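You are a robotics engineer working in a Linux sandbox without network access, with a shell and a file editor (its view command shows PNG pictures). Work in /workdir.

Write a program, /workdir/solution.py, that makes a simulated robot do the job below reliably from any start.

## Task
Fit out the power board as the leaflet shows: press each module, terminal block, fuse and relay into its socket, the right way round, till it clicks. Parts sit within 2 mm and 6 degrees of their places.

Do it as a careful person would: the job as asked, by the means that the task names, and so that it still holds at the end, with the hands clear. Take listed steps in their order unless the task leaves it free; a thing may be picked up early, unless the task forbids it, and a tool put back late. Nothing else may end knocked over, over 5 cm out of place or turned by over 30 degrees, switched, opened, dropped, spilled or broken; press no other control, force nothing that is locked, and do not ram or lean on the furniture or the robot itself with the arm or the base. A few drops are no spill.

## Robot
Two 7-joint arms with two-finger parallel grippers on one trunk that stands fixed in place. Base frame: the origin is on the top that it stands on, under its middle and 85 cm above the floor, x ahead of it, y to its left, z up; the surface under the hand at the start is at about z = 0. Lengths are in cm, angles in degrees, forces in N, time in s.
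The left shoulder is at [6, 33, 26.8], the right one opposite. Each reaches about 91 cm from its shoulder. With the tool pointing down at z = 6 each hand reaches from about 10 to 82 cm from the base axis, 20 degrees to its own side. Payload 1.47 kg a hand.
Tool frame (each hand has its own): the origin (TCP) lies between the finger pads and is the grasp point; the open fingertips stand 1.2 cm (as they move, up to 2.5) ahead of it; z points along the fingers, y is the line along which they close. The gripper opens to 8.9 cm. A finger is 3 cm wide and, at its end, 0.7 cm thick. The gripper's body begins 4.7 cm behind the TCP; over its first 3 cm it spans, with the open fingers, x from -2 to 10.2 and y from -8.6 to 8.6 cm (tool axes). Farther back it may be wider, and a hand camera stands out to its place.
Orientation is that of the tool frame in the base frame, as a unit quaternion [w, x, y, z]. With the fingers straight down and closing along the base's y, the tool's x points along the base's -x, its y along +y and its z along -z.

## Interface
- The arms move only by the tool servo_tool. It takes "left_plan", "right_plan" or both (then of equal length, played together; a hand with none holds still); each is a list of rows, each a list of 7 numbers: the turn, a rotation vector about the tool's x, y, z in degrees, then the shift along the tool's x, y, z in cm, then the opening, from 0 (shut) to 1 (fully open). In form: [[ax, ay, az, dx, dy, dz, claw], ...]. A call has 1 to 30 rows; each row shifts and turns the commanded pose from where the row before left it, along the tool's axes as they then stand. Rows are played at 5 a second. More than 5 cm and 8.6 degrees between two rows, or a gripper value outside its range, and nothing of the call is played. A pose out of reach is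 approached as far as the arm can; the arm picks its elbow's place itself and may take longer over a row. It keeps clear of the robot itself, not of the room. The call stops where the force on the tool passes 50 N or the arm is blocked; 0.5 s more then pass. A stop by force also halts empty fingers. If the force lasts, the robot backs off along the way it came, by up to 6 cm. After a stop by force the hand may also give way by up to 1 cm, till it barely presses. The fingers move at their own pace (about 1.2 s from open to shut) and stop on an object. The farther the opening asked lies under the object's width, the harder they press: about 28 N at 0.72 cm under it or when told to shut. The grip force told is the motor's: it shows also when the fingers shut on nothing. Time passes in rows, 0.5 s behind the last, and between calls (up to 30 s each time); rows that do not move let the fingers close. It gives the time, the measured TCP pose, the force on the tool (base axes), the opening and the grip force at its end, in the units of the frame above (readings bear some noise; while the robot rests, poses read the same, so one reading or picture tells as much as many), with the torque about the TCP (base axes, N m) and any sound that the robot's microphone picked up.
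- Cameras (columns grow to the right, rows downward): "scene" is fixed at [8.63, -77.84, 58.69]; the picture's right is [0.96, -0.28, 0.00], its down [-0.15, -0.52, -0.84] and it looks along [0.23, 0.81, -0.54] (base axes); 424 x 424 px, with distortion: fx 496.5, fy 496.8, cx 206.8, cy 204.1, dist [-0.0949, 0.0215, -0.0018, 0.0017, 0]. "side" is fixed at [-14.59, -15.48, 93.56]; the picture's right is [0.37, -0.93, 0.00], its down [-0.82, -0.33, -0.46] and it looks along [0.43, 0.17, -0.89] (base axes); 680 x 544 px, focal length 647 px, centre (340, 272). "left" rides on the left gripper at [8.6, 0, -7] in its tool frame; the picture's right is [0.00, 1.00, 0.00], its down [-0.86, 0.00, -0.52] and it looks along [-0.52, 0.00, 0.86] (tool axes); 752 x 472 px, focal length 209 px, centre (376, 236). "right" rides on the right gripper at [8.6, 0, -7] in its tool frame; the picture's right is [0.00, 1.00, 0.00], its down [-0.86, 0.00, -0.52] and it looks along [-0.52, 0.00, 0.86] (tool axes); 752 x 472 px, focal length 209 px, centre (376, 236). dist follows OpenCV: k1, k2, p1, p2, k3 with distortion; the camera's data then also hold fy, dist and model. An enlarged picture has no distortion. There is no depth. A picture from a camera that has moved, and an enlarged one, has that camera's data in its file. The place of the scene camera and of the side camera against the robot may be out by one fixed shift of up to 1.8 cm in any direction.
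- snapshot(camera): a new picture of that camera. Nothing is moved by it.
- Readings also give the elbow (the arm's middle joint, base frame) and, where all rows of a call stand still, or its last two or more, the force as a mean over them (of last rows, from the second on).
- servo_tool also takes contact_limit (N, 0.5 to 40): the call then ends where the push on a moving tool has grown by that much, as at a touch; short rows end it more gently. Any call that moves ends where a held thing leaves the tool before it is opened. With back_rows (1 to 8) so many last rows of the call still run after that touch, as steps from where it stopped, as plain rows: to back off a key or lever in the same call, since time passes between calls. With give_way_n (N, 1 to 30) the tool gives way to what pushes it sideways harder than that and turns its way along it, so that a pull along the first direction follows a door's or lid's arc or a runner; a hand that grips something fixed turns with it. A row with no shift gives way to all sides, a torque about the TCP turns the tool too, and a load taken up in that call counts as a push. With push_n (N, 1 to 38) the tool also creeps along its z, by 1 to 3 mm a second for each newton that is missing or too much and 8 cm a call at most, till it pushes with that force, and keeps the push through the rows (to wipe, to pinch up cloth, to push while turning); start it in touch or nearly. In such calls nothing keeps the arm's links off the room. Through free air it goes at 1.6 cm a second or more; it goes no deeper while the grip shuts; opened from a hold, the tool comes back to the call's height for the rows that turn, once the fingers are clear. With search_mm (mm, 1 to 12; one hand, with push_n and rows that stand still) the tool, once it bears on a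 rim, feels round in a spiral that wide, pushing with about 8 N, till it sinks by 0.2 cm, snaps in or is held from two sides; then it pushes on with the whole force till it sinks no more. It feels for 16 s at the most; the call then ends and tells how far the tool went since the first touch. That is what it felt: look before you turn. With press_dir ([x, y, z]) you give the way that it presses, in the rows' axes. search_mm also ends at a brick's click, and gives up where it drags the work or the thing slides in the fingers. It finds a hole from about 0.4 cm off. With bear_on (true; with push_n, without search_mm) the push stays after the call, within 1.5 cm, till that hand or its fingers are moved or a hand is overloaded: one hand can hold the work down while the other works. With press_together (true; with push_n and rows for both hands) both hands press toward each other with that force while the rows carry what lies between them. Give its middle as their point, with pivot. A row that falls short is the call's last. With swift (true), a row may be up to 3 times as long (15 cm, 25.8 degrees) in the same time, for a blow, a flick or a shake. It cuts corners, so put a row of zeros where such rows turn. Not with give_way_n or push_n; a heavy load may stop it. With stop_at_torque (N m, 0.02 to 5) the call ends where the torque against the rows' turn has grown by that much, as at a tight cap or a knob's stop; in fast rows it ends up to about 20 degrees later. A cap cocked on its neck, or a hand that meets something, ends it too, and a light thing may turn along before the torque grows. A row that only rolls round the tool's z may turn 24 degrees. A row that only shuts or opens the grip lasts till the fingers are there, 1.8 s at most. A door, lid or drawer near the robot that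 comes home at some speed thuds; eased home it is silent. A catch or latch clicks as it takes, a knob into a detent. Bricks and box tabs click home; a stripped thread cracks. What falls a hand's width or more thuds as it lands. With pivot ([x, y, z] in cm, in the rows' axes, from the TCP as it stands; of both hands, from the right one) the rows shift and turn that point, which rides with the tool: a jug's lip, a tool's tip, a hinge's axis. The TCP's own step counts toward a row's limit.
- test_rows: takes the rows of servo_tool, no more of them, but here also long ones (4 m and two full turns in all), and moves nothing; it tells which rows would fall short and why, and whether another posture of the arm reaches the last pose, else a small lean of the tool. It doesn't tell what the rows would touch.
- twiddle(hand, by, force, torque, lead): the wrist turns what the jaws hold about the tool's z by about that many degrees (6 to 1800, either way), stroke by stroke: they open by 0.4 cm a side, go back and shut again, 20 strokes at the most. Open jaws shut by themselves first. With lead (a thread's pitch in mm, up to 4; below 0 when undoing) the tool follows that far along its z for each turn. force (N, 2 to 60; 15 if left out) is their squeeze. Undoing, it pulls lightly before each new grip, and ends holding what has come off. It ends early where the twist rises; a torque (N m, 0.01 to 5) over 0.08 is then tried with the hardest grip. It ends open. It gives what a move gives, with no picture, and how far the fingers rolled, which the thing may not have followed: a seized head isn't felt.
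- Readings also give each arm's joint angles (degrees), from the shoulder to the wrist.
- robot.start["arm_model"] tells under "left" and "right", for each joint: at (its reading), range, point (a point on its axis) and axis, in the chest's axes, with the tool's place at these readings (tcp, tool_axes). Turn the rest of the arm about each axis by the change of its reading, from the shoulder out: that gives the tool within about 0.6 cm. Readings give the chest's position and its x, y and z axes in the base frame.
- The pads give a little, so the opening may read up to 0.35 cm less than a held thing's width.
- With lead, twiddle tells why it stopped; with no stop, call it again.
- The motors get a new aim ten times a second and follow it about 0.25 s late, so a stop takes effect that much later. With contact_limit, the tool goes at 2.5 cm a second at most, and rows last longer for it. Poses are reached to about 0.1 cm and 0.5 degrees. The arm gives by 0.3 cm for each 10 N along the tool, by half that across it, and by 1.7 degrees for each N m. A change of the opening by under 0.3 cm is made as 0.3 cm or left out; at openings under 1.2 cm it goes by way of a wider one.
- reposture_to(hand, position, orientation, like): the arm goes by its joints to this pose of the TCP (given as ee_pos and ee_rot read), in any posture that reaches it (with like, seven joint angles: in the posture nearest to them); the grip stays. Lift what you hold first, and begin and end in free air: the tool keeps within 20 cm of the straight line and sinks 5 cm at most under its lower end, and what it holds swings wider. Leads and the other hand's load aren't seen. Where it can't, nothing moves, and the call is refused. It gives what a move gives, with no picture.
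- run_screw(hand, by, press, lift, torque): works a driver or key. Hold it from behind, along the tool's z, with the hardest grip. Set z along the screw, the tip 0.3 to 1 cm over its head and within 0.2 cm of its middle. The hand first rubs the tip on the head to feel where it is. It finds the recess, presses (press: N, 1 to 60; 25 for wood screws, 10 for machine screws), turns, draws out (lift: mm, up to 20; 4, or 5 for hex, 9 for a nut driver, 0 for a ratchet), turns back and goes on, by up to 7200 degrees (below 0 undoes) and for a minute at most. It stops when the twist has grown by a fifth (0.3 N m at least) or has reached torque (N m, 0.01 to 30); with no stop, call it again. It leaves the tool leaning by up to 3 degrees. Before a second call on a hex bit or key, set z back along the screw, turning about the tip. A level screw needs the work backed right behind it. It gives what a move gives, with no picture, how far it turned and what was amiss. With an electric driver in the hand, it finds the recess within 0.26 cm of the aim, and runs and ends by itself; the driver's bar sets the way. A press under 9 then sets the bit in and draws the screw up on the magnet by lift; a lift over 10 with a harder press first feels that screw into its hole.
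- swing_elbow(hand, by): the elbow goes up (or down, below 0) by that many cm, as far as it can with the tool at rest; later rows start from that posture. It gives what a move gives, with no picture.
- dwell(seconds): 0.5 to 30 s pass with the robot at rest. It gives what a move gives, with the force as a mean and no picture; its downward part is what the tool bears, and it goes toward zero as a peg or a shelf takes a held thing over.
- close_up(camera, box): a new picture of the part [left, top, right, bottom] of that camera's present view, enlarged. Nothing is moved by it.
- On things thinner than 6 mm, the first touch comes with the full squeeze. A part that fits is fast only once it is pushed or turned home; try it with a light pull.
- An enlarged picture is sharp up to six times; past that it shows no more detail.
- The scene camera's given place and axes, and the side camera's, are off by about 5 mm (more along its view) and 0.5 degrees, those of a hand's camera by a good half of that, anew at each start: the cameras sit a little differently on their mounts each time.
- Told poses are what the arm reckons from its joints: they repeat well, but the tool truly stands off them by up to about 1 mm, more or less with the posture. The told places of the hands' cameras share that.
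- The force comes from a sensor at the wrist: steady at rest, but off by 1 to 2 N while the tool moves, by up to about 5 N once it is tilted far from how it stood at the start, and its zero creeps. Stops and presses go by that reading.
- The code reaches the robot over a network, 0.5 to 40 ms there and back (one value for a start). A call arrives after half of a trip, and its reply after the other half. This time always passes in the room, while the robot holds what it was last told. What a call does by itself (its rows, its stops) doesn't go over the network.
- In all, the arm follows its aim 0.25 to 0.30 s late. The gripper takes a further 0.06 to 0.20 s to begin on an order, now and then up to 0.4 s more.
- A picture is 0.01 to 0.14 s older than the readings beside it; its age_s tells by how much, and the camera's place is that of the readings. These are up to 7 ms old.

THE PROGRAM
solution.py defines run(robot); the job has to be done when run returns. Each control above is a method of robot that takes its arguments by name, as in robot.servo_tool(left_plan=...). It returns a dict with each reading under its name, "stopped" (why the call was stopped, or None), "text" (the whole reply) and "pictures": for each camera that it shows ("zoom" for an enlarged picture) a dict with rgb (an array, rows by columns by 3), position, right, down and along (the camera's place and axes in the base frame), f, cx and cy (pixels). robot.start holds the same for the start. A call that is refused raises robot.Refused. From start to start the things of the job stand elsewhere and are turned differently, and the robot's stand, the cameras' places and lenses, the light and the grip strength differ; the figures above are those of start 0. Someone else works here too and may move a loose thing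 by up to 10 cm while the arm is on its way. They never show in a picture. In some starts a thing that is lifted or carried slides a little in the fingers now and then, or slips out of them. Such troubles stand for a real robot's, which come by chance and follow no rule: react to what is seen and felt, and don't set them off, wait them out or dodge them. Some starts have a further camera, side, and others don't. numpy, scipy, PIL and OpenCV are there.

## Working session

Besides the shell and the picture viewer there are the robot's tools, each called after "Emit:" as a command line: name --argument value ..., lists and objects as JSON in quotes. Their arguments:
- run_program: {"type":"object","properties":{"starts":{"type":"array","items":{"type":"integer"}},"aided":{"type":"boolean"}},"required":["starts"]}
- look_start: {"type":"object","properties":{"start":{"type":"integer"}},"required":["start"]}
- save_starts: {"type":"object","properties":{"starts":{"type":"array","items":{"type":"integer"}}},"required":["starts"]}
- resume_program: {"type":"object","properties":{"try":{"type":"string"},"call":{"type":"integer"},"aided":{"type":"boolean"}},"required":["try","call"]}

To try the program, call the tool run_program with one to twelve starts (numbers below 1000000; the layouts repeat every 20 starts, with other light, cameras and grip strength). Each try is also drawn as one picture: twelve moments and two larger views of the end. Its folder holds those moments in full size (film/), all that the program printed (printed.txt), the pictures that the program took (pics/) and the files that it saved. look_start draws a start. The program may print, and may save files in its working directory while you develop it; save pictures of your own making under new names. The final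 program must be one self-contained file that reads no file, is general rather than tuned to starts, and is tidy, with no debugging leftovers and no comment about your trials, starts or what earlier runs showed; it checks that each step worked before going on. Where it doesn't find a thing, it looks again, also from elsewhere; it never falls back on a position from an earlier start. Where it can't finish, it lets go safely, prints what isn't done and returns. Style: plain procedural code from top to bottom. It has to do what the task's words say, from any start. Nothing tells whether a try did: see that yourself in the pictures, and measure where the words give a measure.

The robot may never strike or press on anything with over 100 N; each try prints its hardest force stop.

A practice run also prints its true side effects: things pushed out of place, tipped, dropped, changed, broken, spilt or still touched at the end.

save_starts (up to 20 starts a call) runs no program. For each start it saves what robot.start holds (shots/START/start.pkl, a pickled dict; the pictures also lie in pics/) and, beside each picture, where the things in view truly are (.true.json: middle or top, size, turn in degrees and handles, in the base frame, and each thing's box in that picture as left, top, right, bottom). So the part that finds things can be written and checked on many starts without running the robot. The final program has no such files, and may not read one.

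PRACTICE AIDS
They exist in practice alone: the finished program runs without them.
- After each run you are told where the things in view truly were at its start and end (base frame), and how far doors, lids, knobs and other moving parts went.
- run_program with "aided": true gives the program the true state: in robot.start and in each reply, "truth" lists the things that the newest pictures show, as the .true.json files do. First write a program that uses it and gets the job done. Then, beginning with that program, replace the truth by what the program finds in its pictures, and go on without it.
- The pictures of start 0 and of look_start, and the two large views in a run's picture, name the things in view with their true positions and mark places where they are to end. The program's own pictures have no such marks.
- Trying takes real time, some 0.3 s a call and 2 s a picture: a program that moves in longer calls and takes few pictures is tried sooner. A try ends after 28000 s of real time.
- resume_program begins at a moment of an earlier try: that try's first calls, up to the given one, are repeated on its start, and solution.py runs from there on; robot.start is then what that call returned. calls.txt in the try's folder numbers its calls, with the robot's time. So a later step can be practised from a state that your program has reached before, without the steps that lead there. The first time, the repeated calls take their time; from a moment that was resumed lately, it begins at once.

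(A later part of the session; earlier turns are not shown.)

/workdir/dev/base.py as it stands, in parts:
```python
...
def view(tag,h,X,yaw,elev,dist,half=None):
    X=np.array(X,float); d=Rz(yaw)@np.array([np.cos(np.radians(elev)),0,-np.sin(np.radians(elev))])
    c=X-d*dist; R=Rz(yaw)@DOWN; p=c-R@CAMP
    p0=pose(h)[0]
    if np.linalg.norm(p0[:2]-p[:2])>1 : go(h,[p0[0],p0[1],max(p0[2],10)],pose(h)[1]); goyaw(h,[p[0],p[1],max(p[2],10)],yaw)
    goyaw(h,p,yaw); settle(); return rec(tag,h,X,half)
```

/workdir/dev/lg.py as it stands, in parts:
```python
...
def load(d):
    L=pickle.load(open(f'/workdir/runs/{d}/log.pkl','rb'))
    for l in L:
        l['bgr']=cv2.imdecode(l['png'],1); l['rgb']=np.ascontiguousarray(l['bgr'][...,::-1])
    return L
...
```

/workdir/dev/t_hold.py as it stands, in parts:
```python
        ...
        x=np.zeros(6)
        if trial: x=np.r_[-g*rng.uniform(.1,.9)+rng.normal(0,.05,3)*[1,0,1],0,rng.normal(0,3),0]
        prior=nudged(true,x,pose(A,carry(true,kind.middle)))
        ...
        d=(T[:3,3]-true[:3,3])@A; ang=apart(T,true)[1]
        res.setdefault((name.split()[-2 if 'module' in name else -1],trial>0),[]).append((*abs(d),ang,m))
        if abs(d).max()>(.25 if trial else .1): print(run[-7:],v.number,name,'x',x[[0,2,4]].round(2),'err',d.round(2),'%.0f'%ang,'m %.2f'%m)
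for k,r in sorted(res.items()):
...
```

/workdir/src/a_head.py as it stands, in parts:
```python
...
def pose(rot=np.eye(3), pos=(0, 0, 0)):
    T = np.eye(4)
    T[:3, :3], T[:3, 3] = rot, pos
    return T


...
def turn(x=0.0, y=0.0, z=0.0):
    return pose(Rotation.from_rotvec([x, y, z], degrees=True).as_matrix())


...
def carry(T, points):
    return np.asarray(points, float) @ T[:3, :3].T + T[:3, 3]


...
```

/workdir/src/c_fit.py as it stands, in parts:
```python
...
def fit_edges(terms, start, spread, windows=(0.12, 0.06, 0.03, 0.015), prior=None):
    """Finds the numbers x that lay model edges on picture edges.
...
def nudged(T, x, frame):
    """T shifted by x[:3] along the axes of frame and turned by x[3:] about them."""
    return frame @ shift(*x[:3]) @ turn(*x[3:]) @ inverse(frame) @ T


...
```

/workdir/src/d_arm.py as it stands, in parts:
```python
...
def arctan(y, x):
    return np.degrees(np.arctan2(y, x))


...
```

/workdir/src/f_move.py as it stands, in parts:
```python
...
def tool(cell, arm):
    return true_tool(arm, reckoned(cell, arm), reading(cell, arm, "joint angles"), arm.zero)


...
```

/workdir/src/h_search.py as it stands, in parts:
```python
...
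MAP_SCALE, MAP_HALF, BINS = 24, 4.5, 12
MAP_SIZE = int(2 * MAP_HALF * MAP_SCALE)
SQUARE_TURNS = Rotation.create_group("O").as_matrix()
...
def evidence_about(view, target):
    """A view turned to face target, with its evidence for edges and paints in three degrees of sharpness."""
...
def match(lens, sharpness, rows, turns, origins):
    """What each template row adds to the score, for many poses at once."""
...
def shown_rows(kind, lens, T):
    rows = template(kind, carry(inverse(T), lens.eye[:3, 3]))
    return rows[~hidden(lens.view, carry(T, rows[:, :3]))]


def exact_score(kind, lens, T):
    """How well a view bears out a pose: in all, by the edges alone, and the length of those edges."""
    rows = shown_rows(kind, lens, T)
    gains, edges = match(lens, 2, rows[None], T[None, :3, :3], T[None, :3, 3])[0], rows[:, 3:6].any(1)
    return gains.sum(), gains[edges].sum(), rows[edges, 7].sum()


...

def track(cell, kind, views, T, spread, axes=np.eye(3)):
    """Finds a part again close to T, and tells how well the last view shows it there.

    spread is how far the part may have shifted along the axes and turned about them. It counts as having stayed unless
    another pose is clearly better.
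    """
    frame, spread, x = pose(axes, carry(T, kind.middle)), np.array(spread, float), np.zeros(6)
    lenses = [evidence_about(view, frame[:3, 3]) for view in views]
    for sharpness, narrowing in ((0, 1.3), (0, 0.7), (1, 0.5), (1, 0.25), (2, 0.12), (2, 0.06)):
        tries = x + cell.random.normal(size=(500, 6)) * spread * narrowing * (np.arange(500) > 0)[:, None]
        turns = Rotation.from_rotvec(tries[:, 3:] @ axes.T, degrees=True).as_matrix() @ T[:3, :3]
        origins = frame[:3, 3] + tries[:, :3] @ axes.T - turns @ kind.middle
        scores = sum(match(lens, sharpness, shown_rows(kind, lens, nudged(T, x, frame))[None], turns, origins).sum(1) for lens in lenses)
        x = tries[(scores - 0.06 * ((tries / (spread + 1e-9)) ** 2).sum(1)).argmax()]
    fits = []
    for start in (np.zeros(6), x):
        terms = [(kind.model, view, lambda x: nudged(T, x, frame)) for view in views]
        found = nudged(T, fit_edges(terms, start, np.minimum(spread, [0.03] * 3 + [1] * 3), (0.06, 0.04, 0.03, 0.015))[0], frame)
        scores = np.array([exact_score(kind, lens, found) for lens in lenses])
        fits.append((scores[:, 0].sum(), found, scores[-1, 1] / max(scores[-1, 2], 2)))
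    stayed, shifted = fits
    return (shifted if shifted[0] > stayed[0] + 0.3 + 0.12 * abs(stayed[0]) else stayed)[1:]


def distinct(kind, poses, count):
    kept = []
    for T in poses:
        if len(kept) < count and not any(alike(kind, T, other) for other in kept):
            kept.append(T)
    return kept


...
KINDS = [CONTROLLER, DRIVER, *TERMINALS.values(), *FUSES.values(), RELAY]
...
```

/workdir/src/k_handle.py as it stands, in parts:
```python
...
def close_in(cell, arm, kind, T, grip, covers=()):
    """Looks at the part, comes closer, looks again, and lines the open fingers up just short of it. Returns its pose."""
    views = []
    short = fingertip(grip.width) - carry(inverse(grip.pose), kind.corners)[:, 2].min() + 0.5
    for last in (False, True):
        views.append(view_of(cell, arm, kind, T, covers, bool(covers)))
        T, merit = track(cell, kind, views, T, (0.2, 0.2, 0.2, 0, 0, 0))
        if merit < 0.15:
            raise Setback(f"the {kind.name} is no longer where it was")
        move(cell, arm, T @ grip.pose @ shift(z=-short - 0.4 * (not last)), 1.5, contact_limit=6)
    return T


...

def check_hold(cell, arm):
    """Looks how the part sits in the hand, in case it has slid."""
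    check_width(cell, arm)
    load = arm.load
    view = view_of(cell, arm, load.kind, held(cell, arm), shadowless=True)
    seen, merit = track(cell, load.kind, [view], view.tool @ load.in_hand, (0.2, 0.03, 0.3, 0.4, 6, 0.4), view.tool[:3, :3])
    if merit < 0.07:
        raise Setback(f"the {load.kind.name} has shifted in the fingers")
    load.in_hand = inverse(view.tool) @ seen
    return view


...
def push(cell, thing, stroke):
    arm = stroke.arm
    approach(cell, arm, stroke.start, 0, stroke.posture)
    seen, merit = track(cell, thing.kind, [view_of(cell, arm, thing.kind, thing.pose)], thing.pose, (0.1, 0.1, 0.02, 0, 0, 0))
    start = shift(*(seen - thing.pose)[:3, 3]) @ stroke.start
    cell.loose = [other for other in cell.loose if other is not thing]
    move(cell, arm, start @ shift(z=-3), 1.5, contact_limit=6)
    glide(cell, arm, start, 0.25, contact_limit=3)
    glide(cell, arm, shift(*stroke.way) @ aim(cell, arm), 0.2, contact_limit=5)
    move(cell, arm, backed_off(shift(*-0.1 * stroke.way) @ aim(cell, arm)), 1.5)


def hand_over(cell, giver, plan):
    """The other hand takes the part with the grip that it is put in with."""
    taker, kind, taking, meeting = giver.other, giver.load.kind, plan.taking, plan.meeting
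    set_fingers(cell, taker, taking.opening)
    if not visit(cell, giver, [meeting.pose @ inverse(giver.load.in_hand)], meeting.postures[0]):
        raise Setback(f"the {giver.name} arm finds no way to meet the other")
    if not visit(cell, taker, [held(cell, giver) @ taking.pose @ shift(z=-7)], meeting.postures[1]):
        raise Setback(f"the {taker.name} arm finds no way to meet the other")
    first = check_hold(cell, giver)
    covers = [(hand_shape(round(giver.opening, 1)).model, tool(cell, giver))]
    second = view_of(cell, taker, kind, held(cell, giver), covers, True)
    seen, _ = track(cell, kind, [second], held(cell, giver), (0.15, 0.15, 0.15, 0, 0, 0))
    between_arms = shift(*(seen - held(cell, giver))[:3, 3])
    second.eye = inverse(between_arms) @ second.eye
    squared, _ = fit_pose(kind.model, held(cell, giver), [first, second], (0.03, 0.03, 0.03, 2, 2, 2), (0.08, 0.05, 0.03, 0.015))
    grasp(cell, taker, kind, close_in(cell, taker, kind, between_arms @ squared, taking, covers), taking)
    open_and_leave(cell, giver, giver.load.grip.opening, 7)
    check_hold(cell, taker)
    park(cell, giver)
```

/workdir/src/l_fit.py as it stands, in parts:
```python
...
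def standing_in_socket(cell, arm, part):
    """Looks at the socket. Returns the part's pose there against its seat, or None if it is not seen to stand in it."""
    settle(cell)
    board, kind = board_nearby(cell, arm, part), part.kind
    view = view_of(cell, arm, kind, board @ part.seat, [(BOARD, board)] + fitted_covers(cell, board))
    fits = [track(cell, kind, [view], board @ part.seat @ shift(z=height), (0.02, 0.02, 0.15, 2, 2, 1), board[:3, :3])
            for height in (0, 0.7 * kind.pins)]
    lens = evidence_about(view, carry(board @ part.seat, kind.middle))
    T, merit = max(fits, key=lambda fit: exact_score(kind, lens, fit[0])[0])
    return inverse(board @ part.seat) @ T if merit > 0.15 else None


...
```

```bash
cd /workdir && cat > dev/t_truth.py <<'E'
# true in-hand middle vs estimate, for each check_hold view (aided runs)
import sys; exec(open('/workdir/dev/lib.py').read())
import pickle
K={k.name:k for k in KINDS}
for run in sys.argv[1:]:
  L=pickle.load(open(f'/workdir/runs/{run}/log.pkl','rb')); last=None
  for n,l in enumerate(L):
    if 'check_hold' not in l['caller'] or not l['fits'] or not l['truth']: continue
    name,R,T0=l['fits'][0]; th=l['truth']; th=th['things'] if isinstance(th,dict) else th
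    c=[np.array(t['centre']) for t in th if t['name']==name]
    if not c: print(n,name,'not listed'); continue
    m=carry(R,K[name].middle); c=min(c,key=lambda c:np.linalg.norm(c-m)); A=l['tool'][:3,:3]
    e=(c-m)@A; p=(c-carry(T0,K[name].middle))@A
    if max(abs(e).max(),abs(p).max())>0.14: print(run[-7:],n,name,l['caller'][11:25],'true-est',e.round(2),'true-prior',p.round(2),'g',(-A[2]).round(2))
E
python3 dev/t_truth.py 014_start12 014_start8; python3 -c "
import pickle; L=pickle.load(open('/workdir/runs/014_start12/log.pkl','rb')); print(L[191]['truth'][:2] if L[191]['truth'] else None)"
```

```text
start12 62 large terminal block put_in<fit_onc true-est [-0.35  0.11 -1.22] true-prior [0.06 0.1  0.02] g [ 0.18 -0.    0.98]
start12 69 large terminal block put_in<fit_onc true-est [-0.48  0.09 -1.13] true-prior [ 0.05  0.1  -0.01] g [ 0.17 -0.    0.98]
start12 101 red blade fuse pick_up<fit_on true-est [-0.1   0.05 -0.28] true-prior [-0.03  0.04 -0.19] g [ 0.   -0.02  1.  ]
start12 127 blue blade fuse pick_up<fit_on true-est [-0.11  0.08  0.01] true-prior [-0.28  0.08 -0.09] g [-0.14  0.    0.99]
start12 153 yellow blade fuse pick_up<fit_on true-est [-0.11 -0.   -0.04] true-prior [-0.16 -0.01 -0.07] g [ 0. -0.  1.]
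start12 188 plug-in relay pick_up<fit_on true-est [ 0.14 -0.08 -0.07] true-prior [ 0.14 -0.09 -0.09] g [-0. -0.  1.]
start12 191 plug-in relay put_in<fit_onc true-est [ 0.11  0.12 -0.11] true-prior [0.06 0.12 0.26] g [0. 0. 1.]
_start8 55 small terminal block pick_up<fit_on true-est [ 0.   -0.15 -0.01] true-prior [-0.03 -0.12 -0.04] g [0.17 0.   0.98]
_start8 56 small terminal block put_in<fit_onc true-est [ 0.01 -0.15 -0.01] true-prior [ 0.   -0.15 -0.  ] g [0.17 0.   0.98]
_start8 64 small terminal block put_in<fit_onc true-est [-0.2  -0.11 -0.79] true-prior [-0.01 -0.1   0.03] g [0.01 0.   1.  ]
_start8 65 small terminal block put_in<fit_onc true-est [-0.2  -0.08 -0.78] true-prior [-0.21 -0.07 -0.78] g [-0.06  0.    1.  ]
_start8 76 red blade fuse pick_up<fit_on true-est [-0.12 -0.03  0.09] true-prior [-0.14 -0.03  0.06] g [0. 0. 1.]
_start8 81 red blade fuse hand_over<fit_ true-est [-0.07 -0.17  0.11] true-prior [-0.09 -0.14  0.09] g [ 0.26 -0.45  0.86]
_start8 82 red blade fuse put_in<fit_onc true-est [-0.06 -0.17  0.1 ] true-prior [-0.07 -0.17  0.1 ] g [ 0.26 -0.45  0.86]
[{'name': 'plug-in relay', 'centre': [31.2, 3.6, 6.1], 'size': [2.8, 2.8, 3.6], 'yaw': -90.0, 'tilt': 0, 'foot_top_z': [4.3, 7.9]}, {'name': 'plug-in relay', 'centre': [31.2, 8.6, 4.1], 'size': [2.8, 2.8, 3.6], 'yaw': -90.0, 'tilt': 0, 'foot_top_z': [2.3, 5.9]}]
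```

```bash
cd /workdir && python3 - <<'E'
p='src/h_search.py'; s=open(p).read()
i=s.index('def track('); j=s.index('def distinct(')
s=s[:i]+'''def track(cell, kind, views, T, spreads, axes=np.eye(3)):
    """Finds a part again close to T, and tells how well the last view shows it there.

    Each of spreads is a way in which the part may have moved, the likeliest first: how far along the axes and how much
    about them. It counts as having stayed, or as having moved in the likelier way, unless another pose is clearly better.
    """
    frame, spreads, best = pose(axes, carry(T, kind.middle)), np.array(spreads, float), None
    lenses = [evidence_about(view, frame[:3, 3]) for view in views]
    terms = [(kind.model, view, lambda x: nudged(T, x, frame)) for view in views]
    for spread in [0 * spreads[0], *spreads]:
        x = np.zeros(6)
        for sharpness, narrowing in ((0, 1.3), (0, 0.7), (1, 0.5), (1, 0.25), (2, 0.12), (2, 0.06)) * int(spread.any()):
            tries = x + cell.random.normal(size=(500, 6)) * spread * narrowing * (np.arange(500) > 0)[:, None]
            turns = Rotation.from_rotvec(tries[:, 3:] @ axes.T, degrees=True).as_matrix() @ T[:3, :3]
            origins = frame[:3, 3] + tries[:, :3] @ axes.T - turns @ kind.middle
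            scores = -0.06 * ((tries / (spread + 1e-9)) ** 2).sum(1)
            for lens in lenses:
                rows = shown_rows(kind, lens, nudged(T, x, frame))
                scores += match(lens, sharpness, rows[None], turns, origins) @ np.where(rows[:, 3:6].any(1), 1, PAINT_SHARE)
            x = tries[scores.argmax()]
        found = nudged(T, fit_edges(terms, x, np.minimum(spreads.max(0), [0.03] * 3 + [1] * 3), (0.06, 0.04, 0.03, 0.015))[0], frame)
        whole, by_edges, length = np.array([exact_score(kind, lens, found) for lens in lenses]).T
        score = (by_edges + PAINT_SHARE * (whole - by_edges)).sum()
        if best is None or score > best[0] + M0 + M1 * abs(best[0]):
            best = score, found, by_edges[-1] / max(length[-1], 2)
    return best[1:]


'''+s[j:]
s=s.replace("MAP_SIZE = int(","PAINT_SHARE = 0.2\nM0,M1=0.2,0.12\nMAP_SIZE = int(")
open(p,'w').write(s)
p='src/k_handle.py'; s=open(p).read()
s=s.replace('''def check_hold(cell, arm):''','''def seen_in_hand(cell, kind, view, T):
    """Where a picture shows a part that was held at T. A part that slides between the pads is likeliest to slide down."""
    down_the_pads = (view.tool @ turn(y=arctan(-view.tool[2, 0], -view.tool[2, 2])))[:3, :3]
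    return track(cell, kind, [view], T, [(0.02, 0.01, 0.4, 0, 1, 0), (0.15, 0.03, 0.3, 0.4, 6, 0.4)], down_the_pads)


def check_hold(cell, arm):''')
s=s.replace("track(cell, load.kind, [view], view.tool @ load.in_hand, (0.2, 0.03, 0.3, 0.4, 6, 0.4), view.tool[:3, :3])","seen_in_hand(cell, load.kind, view, view.tool @ load.in_hand)")
s=s.replace("T, (0.2, 0.2, 0.2, 0, 0, 0))","T, [(0.2, 0.2, 0.2, 0, 0, 0)])").replace("thing.pose, (0.1, 0.1, 0.02, 0, 0, 0))","thing.pose, [(0.1, 0.1, 0.02, 0, 0, 0)])").replace("(0.15, 0.15, 0.15, 0, 0, 0))","[(0.15, 0.15, 0.15, 0, 0, 0)])")
open(p,'w').write(s)
p='src/l_fit.py'; s=open(p).read()
s=s.replace("(0.02, 0.02, 0.15, 2, 2, 1), board","[(0.02, 0.02, 0.15, 2, 2, 1)], board")
open(p,'w').write(s)
p='dev/t_hold.py'; s=open(p).read()
s=s.replace("rng.normal(0,.05,3)*[1,0,1],0,rng.normal(0,3),0]","rng.normal(0,.02,3)*[1,0,1],0,rng.normal(0,1),0]\n        if trial==2: x=np.r_[rng.normal(0,.15,3)*[1,0,.5],0,rng.normal(0,5),0]").replace("trial>0)","trial)").replace("res={}","res={}\nimport os; exec(os.environ.get('SET',''))")
s=s.replace("if abs(d).max()>","if os.environ.get('V') and abs(d).max()>")
open(p,'w').write(s)
E
export OMP_NUM_THREADS=1 OPENBLAS_NUM_THREADS=1; (V=1 python3 dev/t_hold.py 014_start12 014_start8 > /tmp/a.txt &  SET='PAINT_SHARE=0;M0=0.1;M1=0.08' python3 dev/t_hold.py 014_start12 014_start8 > /tmp/b.txt; wait); cat /tmp/a.txt /tmp/b.txt
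```

```text
start12 29 controller module x [-0.41 -0.01 -2.11] err [-0.38  0.03  0.41] 3 m 0.28
start12 52 driver module x [ 0.26 -0.05  0.72] err [ 0.28  0.01 -0.35] 1 m 0.29
start12 60 large terminal block x [-0.37  0.19 -5.  ] err [-0.37 -0.02  0.34] 5 m 0.28
start12 92 small terminal block x [-0.25 -0.01 -3.21] err [-0.26  0.01  0.24] 3 m 0.37
start12 143 blue blade fuse x [-0.22 -0.1  -2.84] err [-0.47  0.01  0.44] 3 m 0.29
start12 145 blue blade fuse x [-0.03 -0.73 -1.13] err [-0.04 -0.   -0.74] 1 m 0.25
start12 158 yellow blade fuse x [ 0.2  -0.3  -0.33] err [ 0.21 -0.01 -0.29] 1 m 0.29
start12 159 yellow blade fuse x [ 0.41 -0.57 -0.02] err [ 0.33  0.01 -0.49] 3 m 0.24
_start8 83 red blade fuse x [ 0.27 -0.03  4.22] err [ 0.26 -0.01 -0.23] 4 m 0.23
('block', 0) 27 med [0.   0.   0.   0.2  0.32] p90 [0.01 0.   0.01 0.32] min merit 0.07
('block', 1) 27 med [0.02 0.   0.02 0.55 0.32] p90 [0.05 0.   0.04 1.37] min merit 0.09
('block', 2) 27 med [0.07 0.   0.07 1.09 0.3 ] p90 [0.21 0.01 0.21 5.22] min merit 0.06
('controller', 0) 8 med [0.   0.   0.   0.04 0.31] p90 [0.   0.   0.   0.08] min merit 0.25
('controller', 1) 8 med [0.01 0.   0.01 0.14 0.31] p90 [0.02 0.   0.03 0.26] min merit 0.25
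('controller', 2) 8 med [0.07 0.   0.07 0.56 0.27] p90 [0.22 0.01 0.23 1.65] min merit 0.25
('driver', 0) 8 med [0.   0.   0.   0.04 0.23] p90 [0.   0.   0.   0.09] min merit 0.13
('driver', 1) 8 med [0.02 0.   0.03 0.47 0.25] p90 [0.04 0.   0.04 1.51] min merit 0.13
('driver', 2) 8 med [0.09 0.01 0.09 1.06 0.24] p90 [0.2  0.01 0.25 6.48] min merit 0.12
('fuse', 0) 33 med [0.   0.   0.   0.11 0.37] p90 [0.   0.   0.   0.29] min merit 0.25
('fuse', 1) 33 med [0.02 0.   0.02 0.31 0.37] p90 [0.09 0.   0.14 1.48] min merit 0.24
('fuse', 2) 33 med [0.06 0.   0.05 0.8  0.35] p90 [0.19 0.02 0.15 4.62] min merit 0.23
('relay', 0) 8 med [0.01 0.   0.01 0.04 0.38] p90 [0.01 0.   0.01 0.11] min merit 0.29
('relay', 1) 8 med [0.01 0.   0.01 0.09 0.36] p90 [0.02 0.   0.02 0.18] min merit 0.29
('relay', 2) 8 med [0.07 0.   0.03 0.66 0.36] p90 [0.12 0.01 0.1  2.29] min merit 0.30
('block', 0) 27 med [0.   0.   0.   0.22 0.32] p90 [0.01 0.01 0.01 0.48] min merit 0.07
('block', 1) 27 med [0.02 0.   0.02 0.5  0.33] p90 [0.05 0.01 0.06 1.44] min merit 0.10
('block', 2) 27 med [0.07 0.   0.07 1.02 0.3 ] p90 [0.15 0.01 0.18 4.29] min merit 0.10
('controller', 0) 8 med [0.   0.   0.   0.04 0.31] p90 [0.   0.   0.   0.08] min merit 0.25
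('controller', 1) 8 med [0.02 0.   0.02 0.11 0.3 ] p90 [0.02 0.   0.03 0.3 ] min merit 0.25
('controller', 2) 8 med [0.07 0.   0.07 0.56 0.27] p90 [0.23 0.02 0.25 1.72] min merit 0.24
('driver', 0) 8 med [0.   0.   0.   0.04 0.23] p90 [0.01 0.   0.01 0.15] min merit 0.14
('driver', 1) 8 med [0.02 0.   0.03 0.53 0.25] p90 [0.04 0.   0.06 1.95] min merit 0.13
('driver', 2) 8 med [0.09 0.01 0.11 1.06 0.23] p90 [0.2  0.01 0.25 7.11] min merit 0.14
('fuse', 0) 33 med [0.   0.   0.   0.13 0.37] p90 [0.01 0.02 0.01 0.33] min merit 0.28
('fuse', 1) 33 med [0.02 0.   0.02 0.25 0.36] p90 [0.08 0.01 0.25 1.33] min merit 0.23
('fuse', 2) 33 med [0.06 0.   0.05 0.79 0.37] p90 [0.19 0.02 0.14 3.36] min merit 0.24
('relay', 0) 8 med [0.01 0.   0.01 0.04 0.38] p90 [0.01 0.   0.01 0.11] min merit 0.29
('relay', 1) 8 med [0.01 0.   0.01 0.09 0.36] p90 [0.02 0.   0.02 0.39] min merit 0.29
('relay', 2) 8 med [0.04 0.   0.04 0.29 0.39] p90 [0.08 0.01 0.05 0.95] min merit 0.31
```

```bash
cd /workdir && python3 - <<'E'
p='src/h_search.py'; s=open(p).read()
s=s.replace("PAINT_SHARE = 0.2\nM0,M1=0.2,0.12\n","")
s=s.replace("""                scores += match(lens, sharpness, rows[None], turns, origins) @ np.where(rows[:, 3:6].any(1), 1, PAINT_SHARE)
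""","""                scores += match(lens, sharpness, rows[None, rows[:, 3:6].any(1)], turns, origins).sum(1)
""")
s=s.replace("""        whole, by_edges, length = np.array([exact_score(kind, lens, found) for lens in lenses]).T
        score = (by_edges + PAINT_SHARE * (whole - by_edges)).sum()
        if best is None or score > best[0] + M0 + M1 * abs(best[0]):
            best = score, found, by_edges[-1] / max(length[-1], 2)
""","""        _, by_edges, length = np.array([exact_score(kind, lens, found) for lens in lenses]).T
        if best is None or by_edges.sum() > best[0] + 0.12 + 0.09 * abs(best[0]):
            best = by_edges.sum(), found, by_edges[-1] / max(length[-1], 2)
""")
open(p,'w').write(s)
p='src/k_handle.py'; s=open(p).read()
s=s.replace("if merit < 0.07:","if merit < 0.02:")
open(p,'w').write(s)
E
cat > dev/ins.py <<'E'
# compact insertion traces
import re,sys
for run in sys.argv[1:]:
    line=''
    for l in open(f'/workdir/runs/{run}/dev.txt'):
        if l.startswith('=====') and 'RESULT' not in l: print(line); line=l.split(' t ')[0][6:]+':'
        m=re.match(r'#(\d+) t[\d.]+ (\S+) [lr] .*?\[([^]]*)\] F \[([^]]*)\](.*)',l)
        if m and re.match('press|put_in|ease_off',m[2]):
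            p=list(map(float,m[3].split())); f=list(map(float,m[4].split()))
            line+=' %s%.2f(%.0f,%.0f,%.0f)%s'%({'pre':'','put':'\n   P' if 'limit\': 8' in l else 'P','eas':'E'}[m[2][:3]],p[2],*f,'*' if 'heard' in l else '!' if 'stopped' in l else '')
        if 'board_nearby' in l: line+=' b'+re.sub(' +',' ',re.search(r'\[[^]]*\]',l)[0])
        if 'STANDING' in l: line+=' S'+re.sub(' +','',re.search(r'\[[^]]*\]|None',l)[0])
    print(line)
E
python3 dev/ins.py 014_start12 014_start8
```

```text
controller module: 
   P7.09(-0,0,-0) b[ 0.02 -0.01 -0.01] P6.14(-0,0,0) P5.95(-0,0,1)! 5.89(-1,2,4) 5.86(-1,2,5) 5.81(-1,2,8) 5.77(-2,3,10) 5.76(-1,2,10) 5.63(-1,3,13) 5.63(-0,1,12) 5.61(-1,2,14) 5.61(-1,2,14) 5.35(1,-1,9)* E5.35(0,1,0) b[-0. -0.03 0.01] S[-0.02,-0.02,0.07]
driver module: 
   P7.56(-0,0,0) b[-0.03 -0.04 0.02] P6.61(0,0,-0) P6.41(-0,1,1)! 6.43(0,2,3) 6.35(-1,3,6) 6.32(-1,2,8) 6.22(-0,3,9) 6.16(-0,2,11) 6.14(-0,3,12) 6.06(-2,3,14) 5.80(-0,-1,9)* E5.80(0,1,1) b[-0.05 -0.01 0. ] S[-0.03,0.,0.03]
large terminal block: 
   P6.85(-0,0,-0) b[-0.05 0. 0.01] P5.97(-0,0,-0) P5.11(-0,1,0)! 5.11(-0,1,2) 5.09(-2,3,8) 5.09(-1,3,10) 5.09(-1,2,12) 5.08(-2,3,15) 5.07(-1,3,16) 4.98(-2,5,20)* E4.98(0,0,0) b[-0.03 -0.06 0.01] S[-0.01,-0.02,0.02]
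small terminal block: 
   P7.92(0,-0,0) b[-0.01 -0.05 0.03] P7.02(0,-0,-0) P6.17(0,-0,1) 6.16(-0,-2,5) 6.15(-1,-3,8) 6.14(-1,-3,11) 6.14(-1,-3,11) 6.13(0,-3,13) 6.12(-1,-3,15) 6.04(0,-2,15)* E6.04(1,0,0) b[ 0.02 -0.01 0.02] S[-0.02,-0.,0.12]
red blade fuse: 
   P8.06(0,0,-0) b[-0.04 -0.05 0.02] P7.19(0,1,-0) P6.81(0,0,1)! 6.79(-0,1,2) 6.69(-0,0,4) 6.64(-2,1,7) 6.64(-2,2,10) 6.61(-1,3,14) 6.44(-0,3,13) 6.13(-1,0,8)* E6.14(0,0,0) b[-0.04 -0.07 0.01] S[-0.,0.02,0.01]
blue blade fuse: 
   P8.07(-0,0,-0) b[ 0.01 -0.01 0. ] P7.21(0,0,-0) P6.84(-0,1,1)! 6.80(-1,1,3) 6.76(-2,2,5) 6.75(-2,2,9) 6.70(-1,5,14) 6.68(-2,4,14) 6.52(-0,1,11) 6.46(-1,2,14) 6.18(1,-0,10)* E6.18(2,2,0) b[ 0.02 -0.06 -0. ] S[-0.01,-0.01,0.03]
yellow blade fuse: 
   P8.14(-0,0,0) b[ 0.05 -0.01 0.01] P7.23(-0,0,-0) P6.93(-0,0,1)! 6.83(-1,1,4) 6.81(-0,0,5) 6.80(-1,1,8) 6.76(-2,3,13) 6.76(-0,2,13) 6.75(-0,3,13) 6.61(-2,1,12) 6.60(1,0,11) 6.56(-0,1,14) 6.27(2,-0,7)* E6.27(-0,0,0) b[ 0.02 -0.02 0.01] S[-0.,0.,0.]
plug-in relay: 
   P8.40(1,-0,-0) b[ 0. -0.07 -0.01] P7.46(1,-0,-0) P7.13(1,-0,-0)! 7.12(1,-1,2) 7.01(2,-2,2) 6.90(2,-1,4) 6.84(1,-2,5) 6.80(1,-1,7) 6.77(1,-1,8) 6.64(1,-2,10) 6.63(0,-2,11) 6.59(-1,-2,12) 6.59(0,-2,14) 6.56(-0,-3,16) 6.51(0,-1,16) 6.50(-0,-2,18) 6.47(-1,-4,22) 6.10(2,-0,17)* E6.10(2,0,0) b[-0.02 -0.03 -0. ] S[0.01,-0.01,-0.02]
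plug-in relay: 
   P8.34(1,-0,-0) b[-0.01 0.01 -0.01] P7.81(1,0,-1) P7.26(0,0,-0)! 7.26(-1,2,2) 7.18(1,2,3) 7.10(-1,-0,6) 7.05(-0,-0,8) 6.95(-1,-1,8) 6.91(-1,-2,10) 6.87(-1,-2,12) 6.86(-0,-2,12) 6.85(0,-0,13) 6.85(-0,-0,13) 6.83(-0,-1,15) 6.78(-1,-1,17) 6.75(-0,-1,19) 6.75(-1,-2,21) 6.37(1,0,16)* E6.37(1,2,-1) b[ 0.02 -0.04 -0. ] S[-0.,0.02,-0.04]

controller module: 
   P7.07(0,0,0) b[0.01 0.04 0.01] P6.25(-0,-0,0) P6.09(-0,0,-0)! 6.04(-0,0,1) 5.97(-0,1,3) 5.90(-1,2,6) 5.88(-2,2,8) 5.87(-1,2,9) 5.86(-1,1,10) 5.83(-2,2,12) 5.81(-2,1,14) 5.70(-1,1,12) 5.69(-1,1,12) 5.68(-0,1,13) 5.65(-1,0,14) 5.65(-1,0,14) 5.39(-0,-1,11)* E5.39(0,-0,0) b[ 0.04 0.01 -0.02] S[-0.02,-0.01,0.08]
driver module: 
   P7.60(-0,0,-0) b[0.04 0.01 0.03] P6.77(-0,0,-0) P6.46(0,0,1)! 6.46(-0,1,2) 6.37(-1,2,5) 6.35(0,2,6) 6.32(-1,2,10) 6.31(-2,3,12) 6.30(-2,3,14) 6.30(-2,2,13) 6.20(-0,1,11) 6.18(-1,1,12) 6.15(-1,1,13) 6.14(-1,1,14) 6.11(-1,0,15) 5.85(-1,-1,13)* E5.85(0,-0,0) b[ 0.04 -0.01 0. ] S[0.01,0.,0.03]
large terminal block: 
   P6.84(0,-0,-0) b[ 0. -0.05 0.01] P5.96(-0,-0,0) P5.14(-0,-0,1) 5.13(-1,2,6) 5.12(-0,1,8) 5.11(-1,4,14) 5.10(-2,3,17) 4.99(-2,5,21)* E5.00(-0,0,2) b[-0. -0.07 0.01] S[0.,-0.01,0.17]
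small terminal block: 
   P7.76(-0,0,-0) b[ 0.04 -0.02 0.02] P6.90(-0,-0,-0) P5.93(0,0,0) 5.83(0,-0,-0) 5.73(-0,1,1) 5.68(-0,2,3) 5.46(0,3,1) E5.45(0,1,0) b[ 0.04 -0.04 0.02] S[-0.01,0.,0.21] 12.43(-0,0,-0) b[ 0.05 -0.09 0.01] 7.89(-0,-0,0) 6.73(-0,-1,3) 6.72(-1,-3,8) 6.71(0,-2,9) 6.70(-1,-3,11) 6.61(-1,-3,13)* 9.65(-0,-0,-0) b[ 0.08 -0.05 -0. ] S[-0.01,-0.02,0.04]
red blade fuse: 
   P8.02(-0,0,0) b[ 0.07 -0.15 0.03] P7.17(-0,-0,0) P6.87(-0,-0,1)! 6.83(-1,0,3) 6.78(-2,1,6) 6.76(-2,2,9) 6.70(-1,2,13) 6.70(-1,2,13) 6.55(-1,1,11) 6.52(-1,0,12) 6.51(-1,0,13) 6.24(1,-1,7)* E6.25(0,-1,0) b[ 0.1 -0.17 0.04] S[0.01,0.,-0.03]
blue blade fuse:
```

```bash
cd /workdir && cat mk.sh && wc -l src/*.py
```

```text
#!/bin/bash
# usage: mk.sh [dev files to append]
cd /workdir; cat src/[a-z]_*.py > solution.py; for f in "$@"; do echo >> solution.py; cat dev/$f >> solution.py; done; python3 -m py_compile solution.py && wc -l solution.py
    53 src/a_head.py
    49 src/b_models.py
    76 src/b_models2.py
   151 src/c_fit.py
    71 src/d_arm.py
   138 src/e_space.py
   257 src/f_move.py
   115 src/g_board.py
   259 src/h_search.py
   161 src/i_find.py
   244 src/j_plan.py
   154 src/k_handle.py
   115 src/l_fit.py
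    83 src/m_run.py
  1926 total
```

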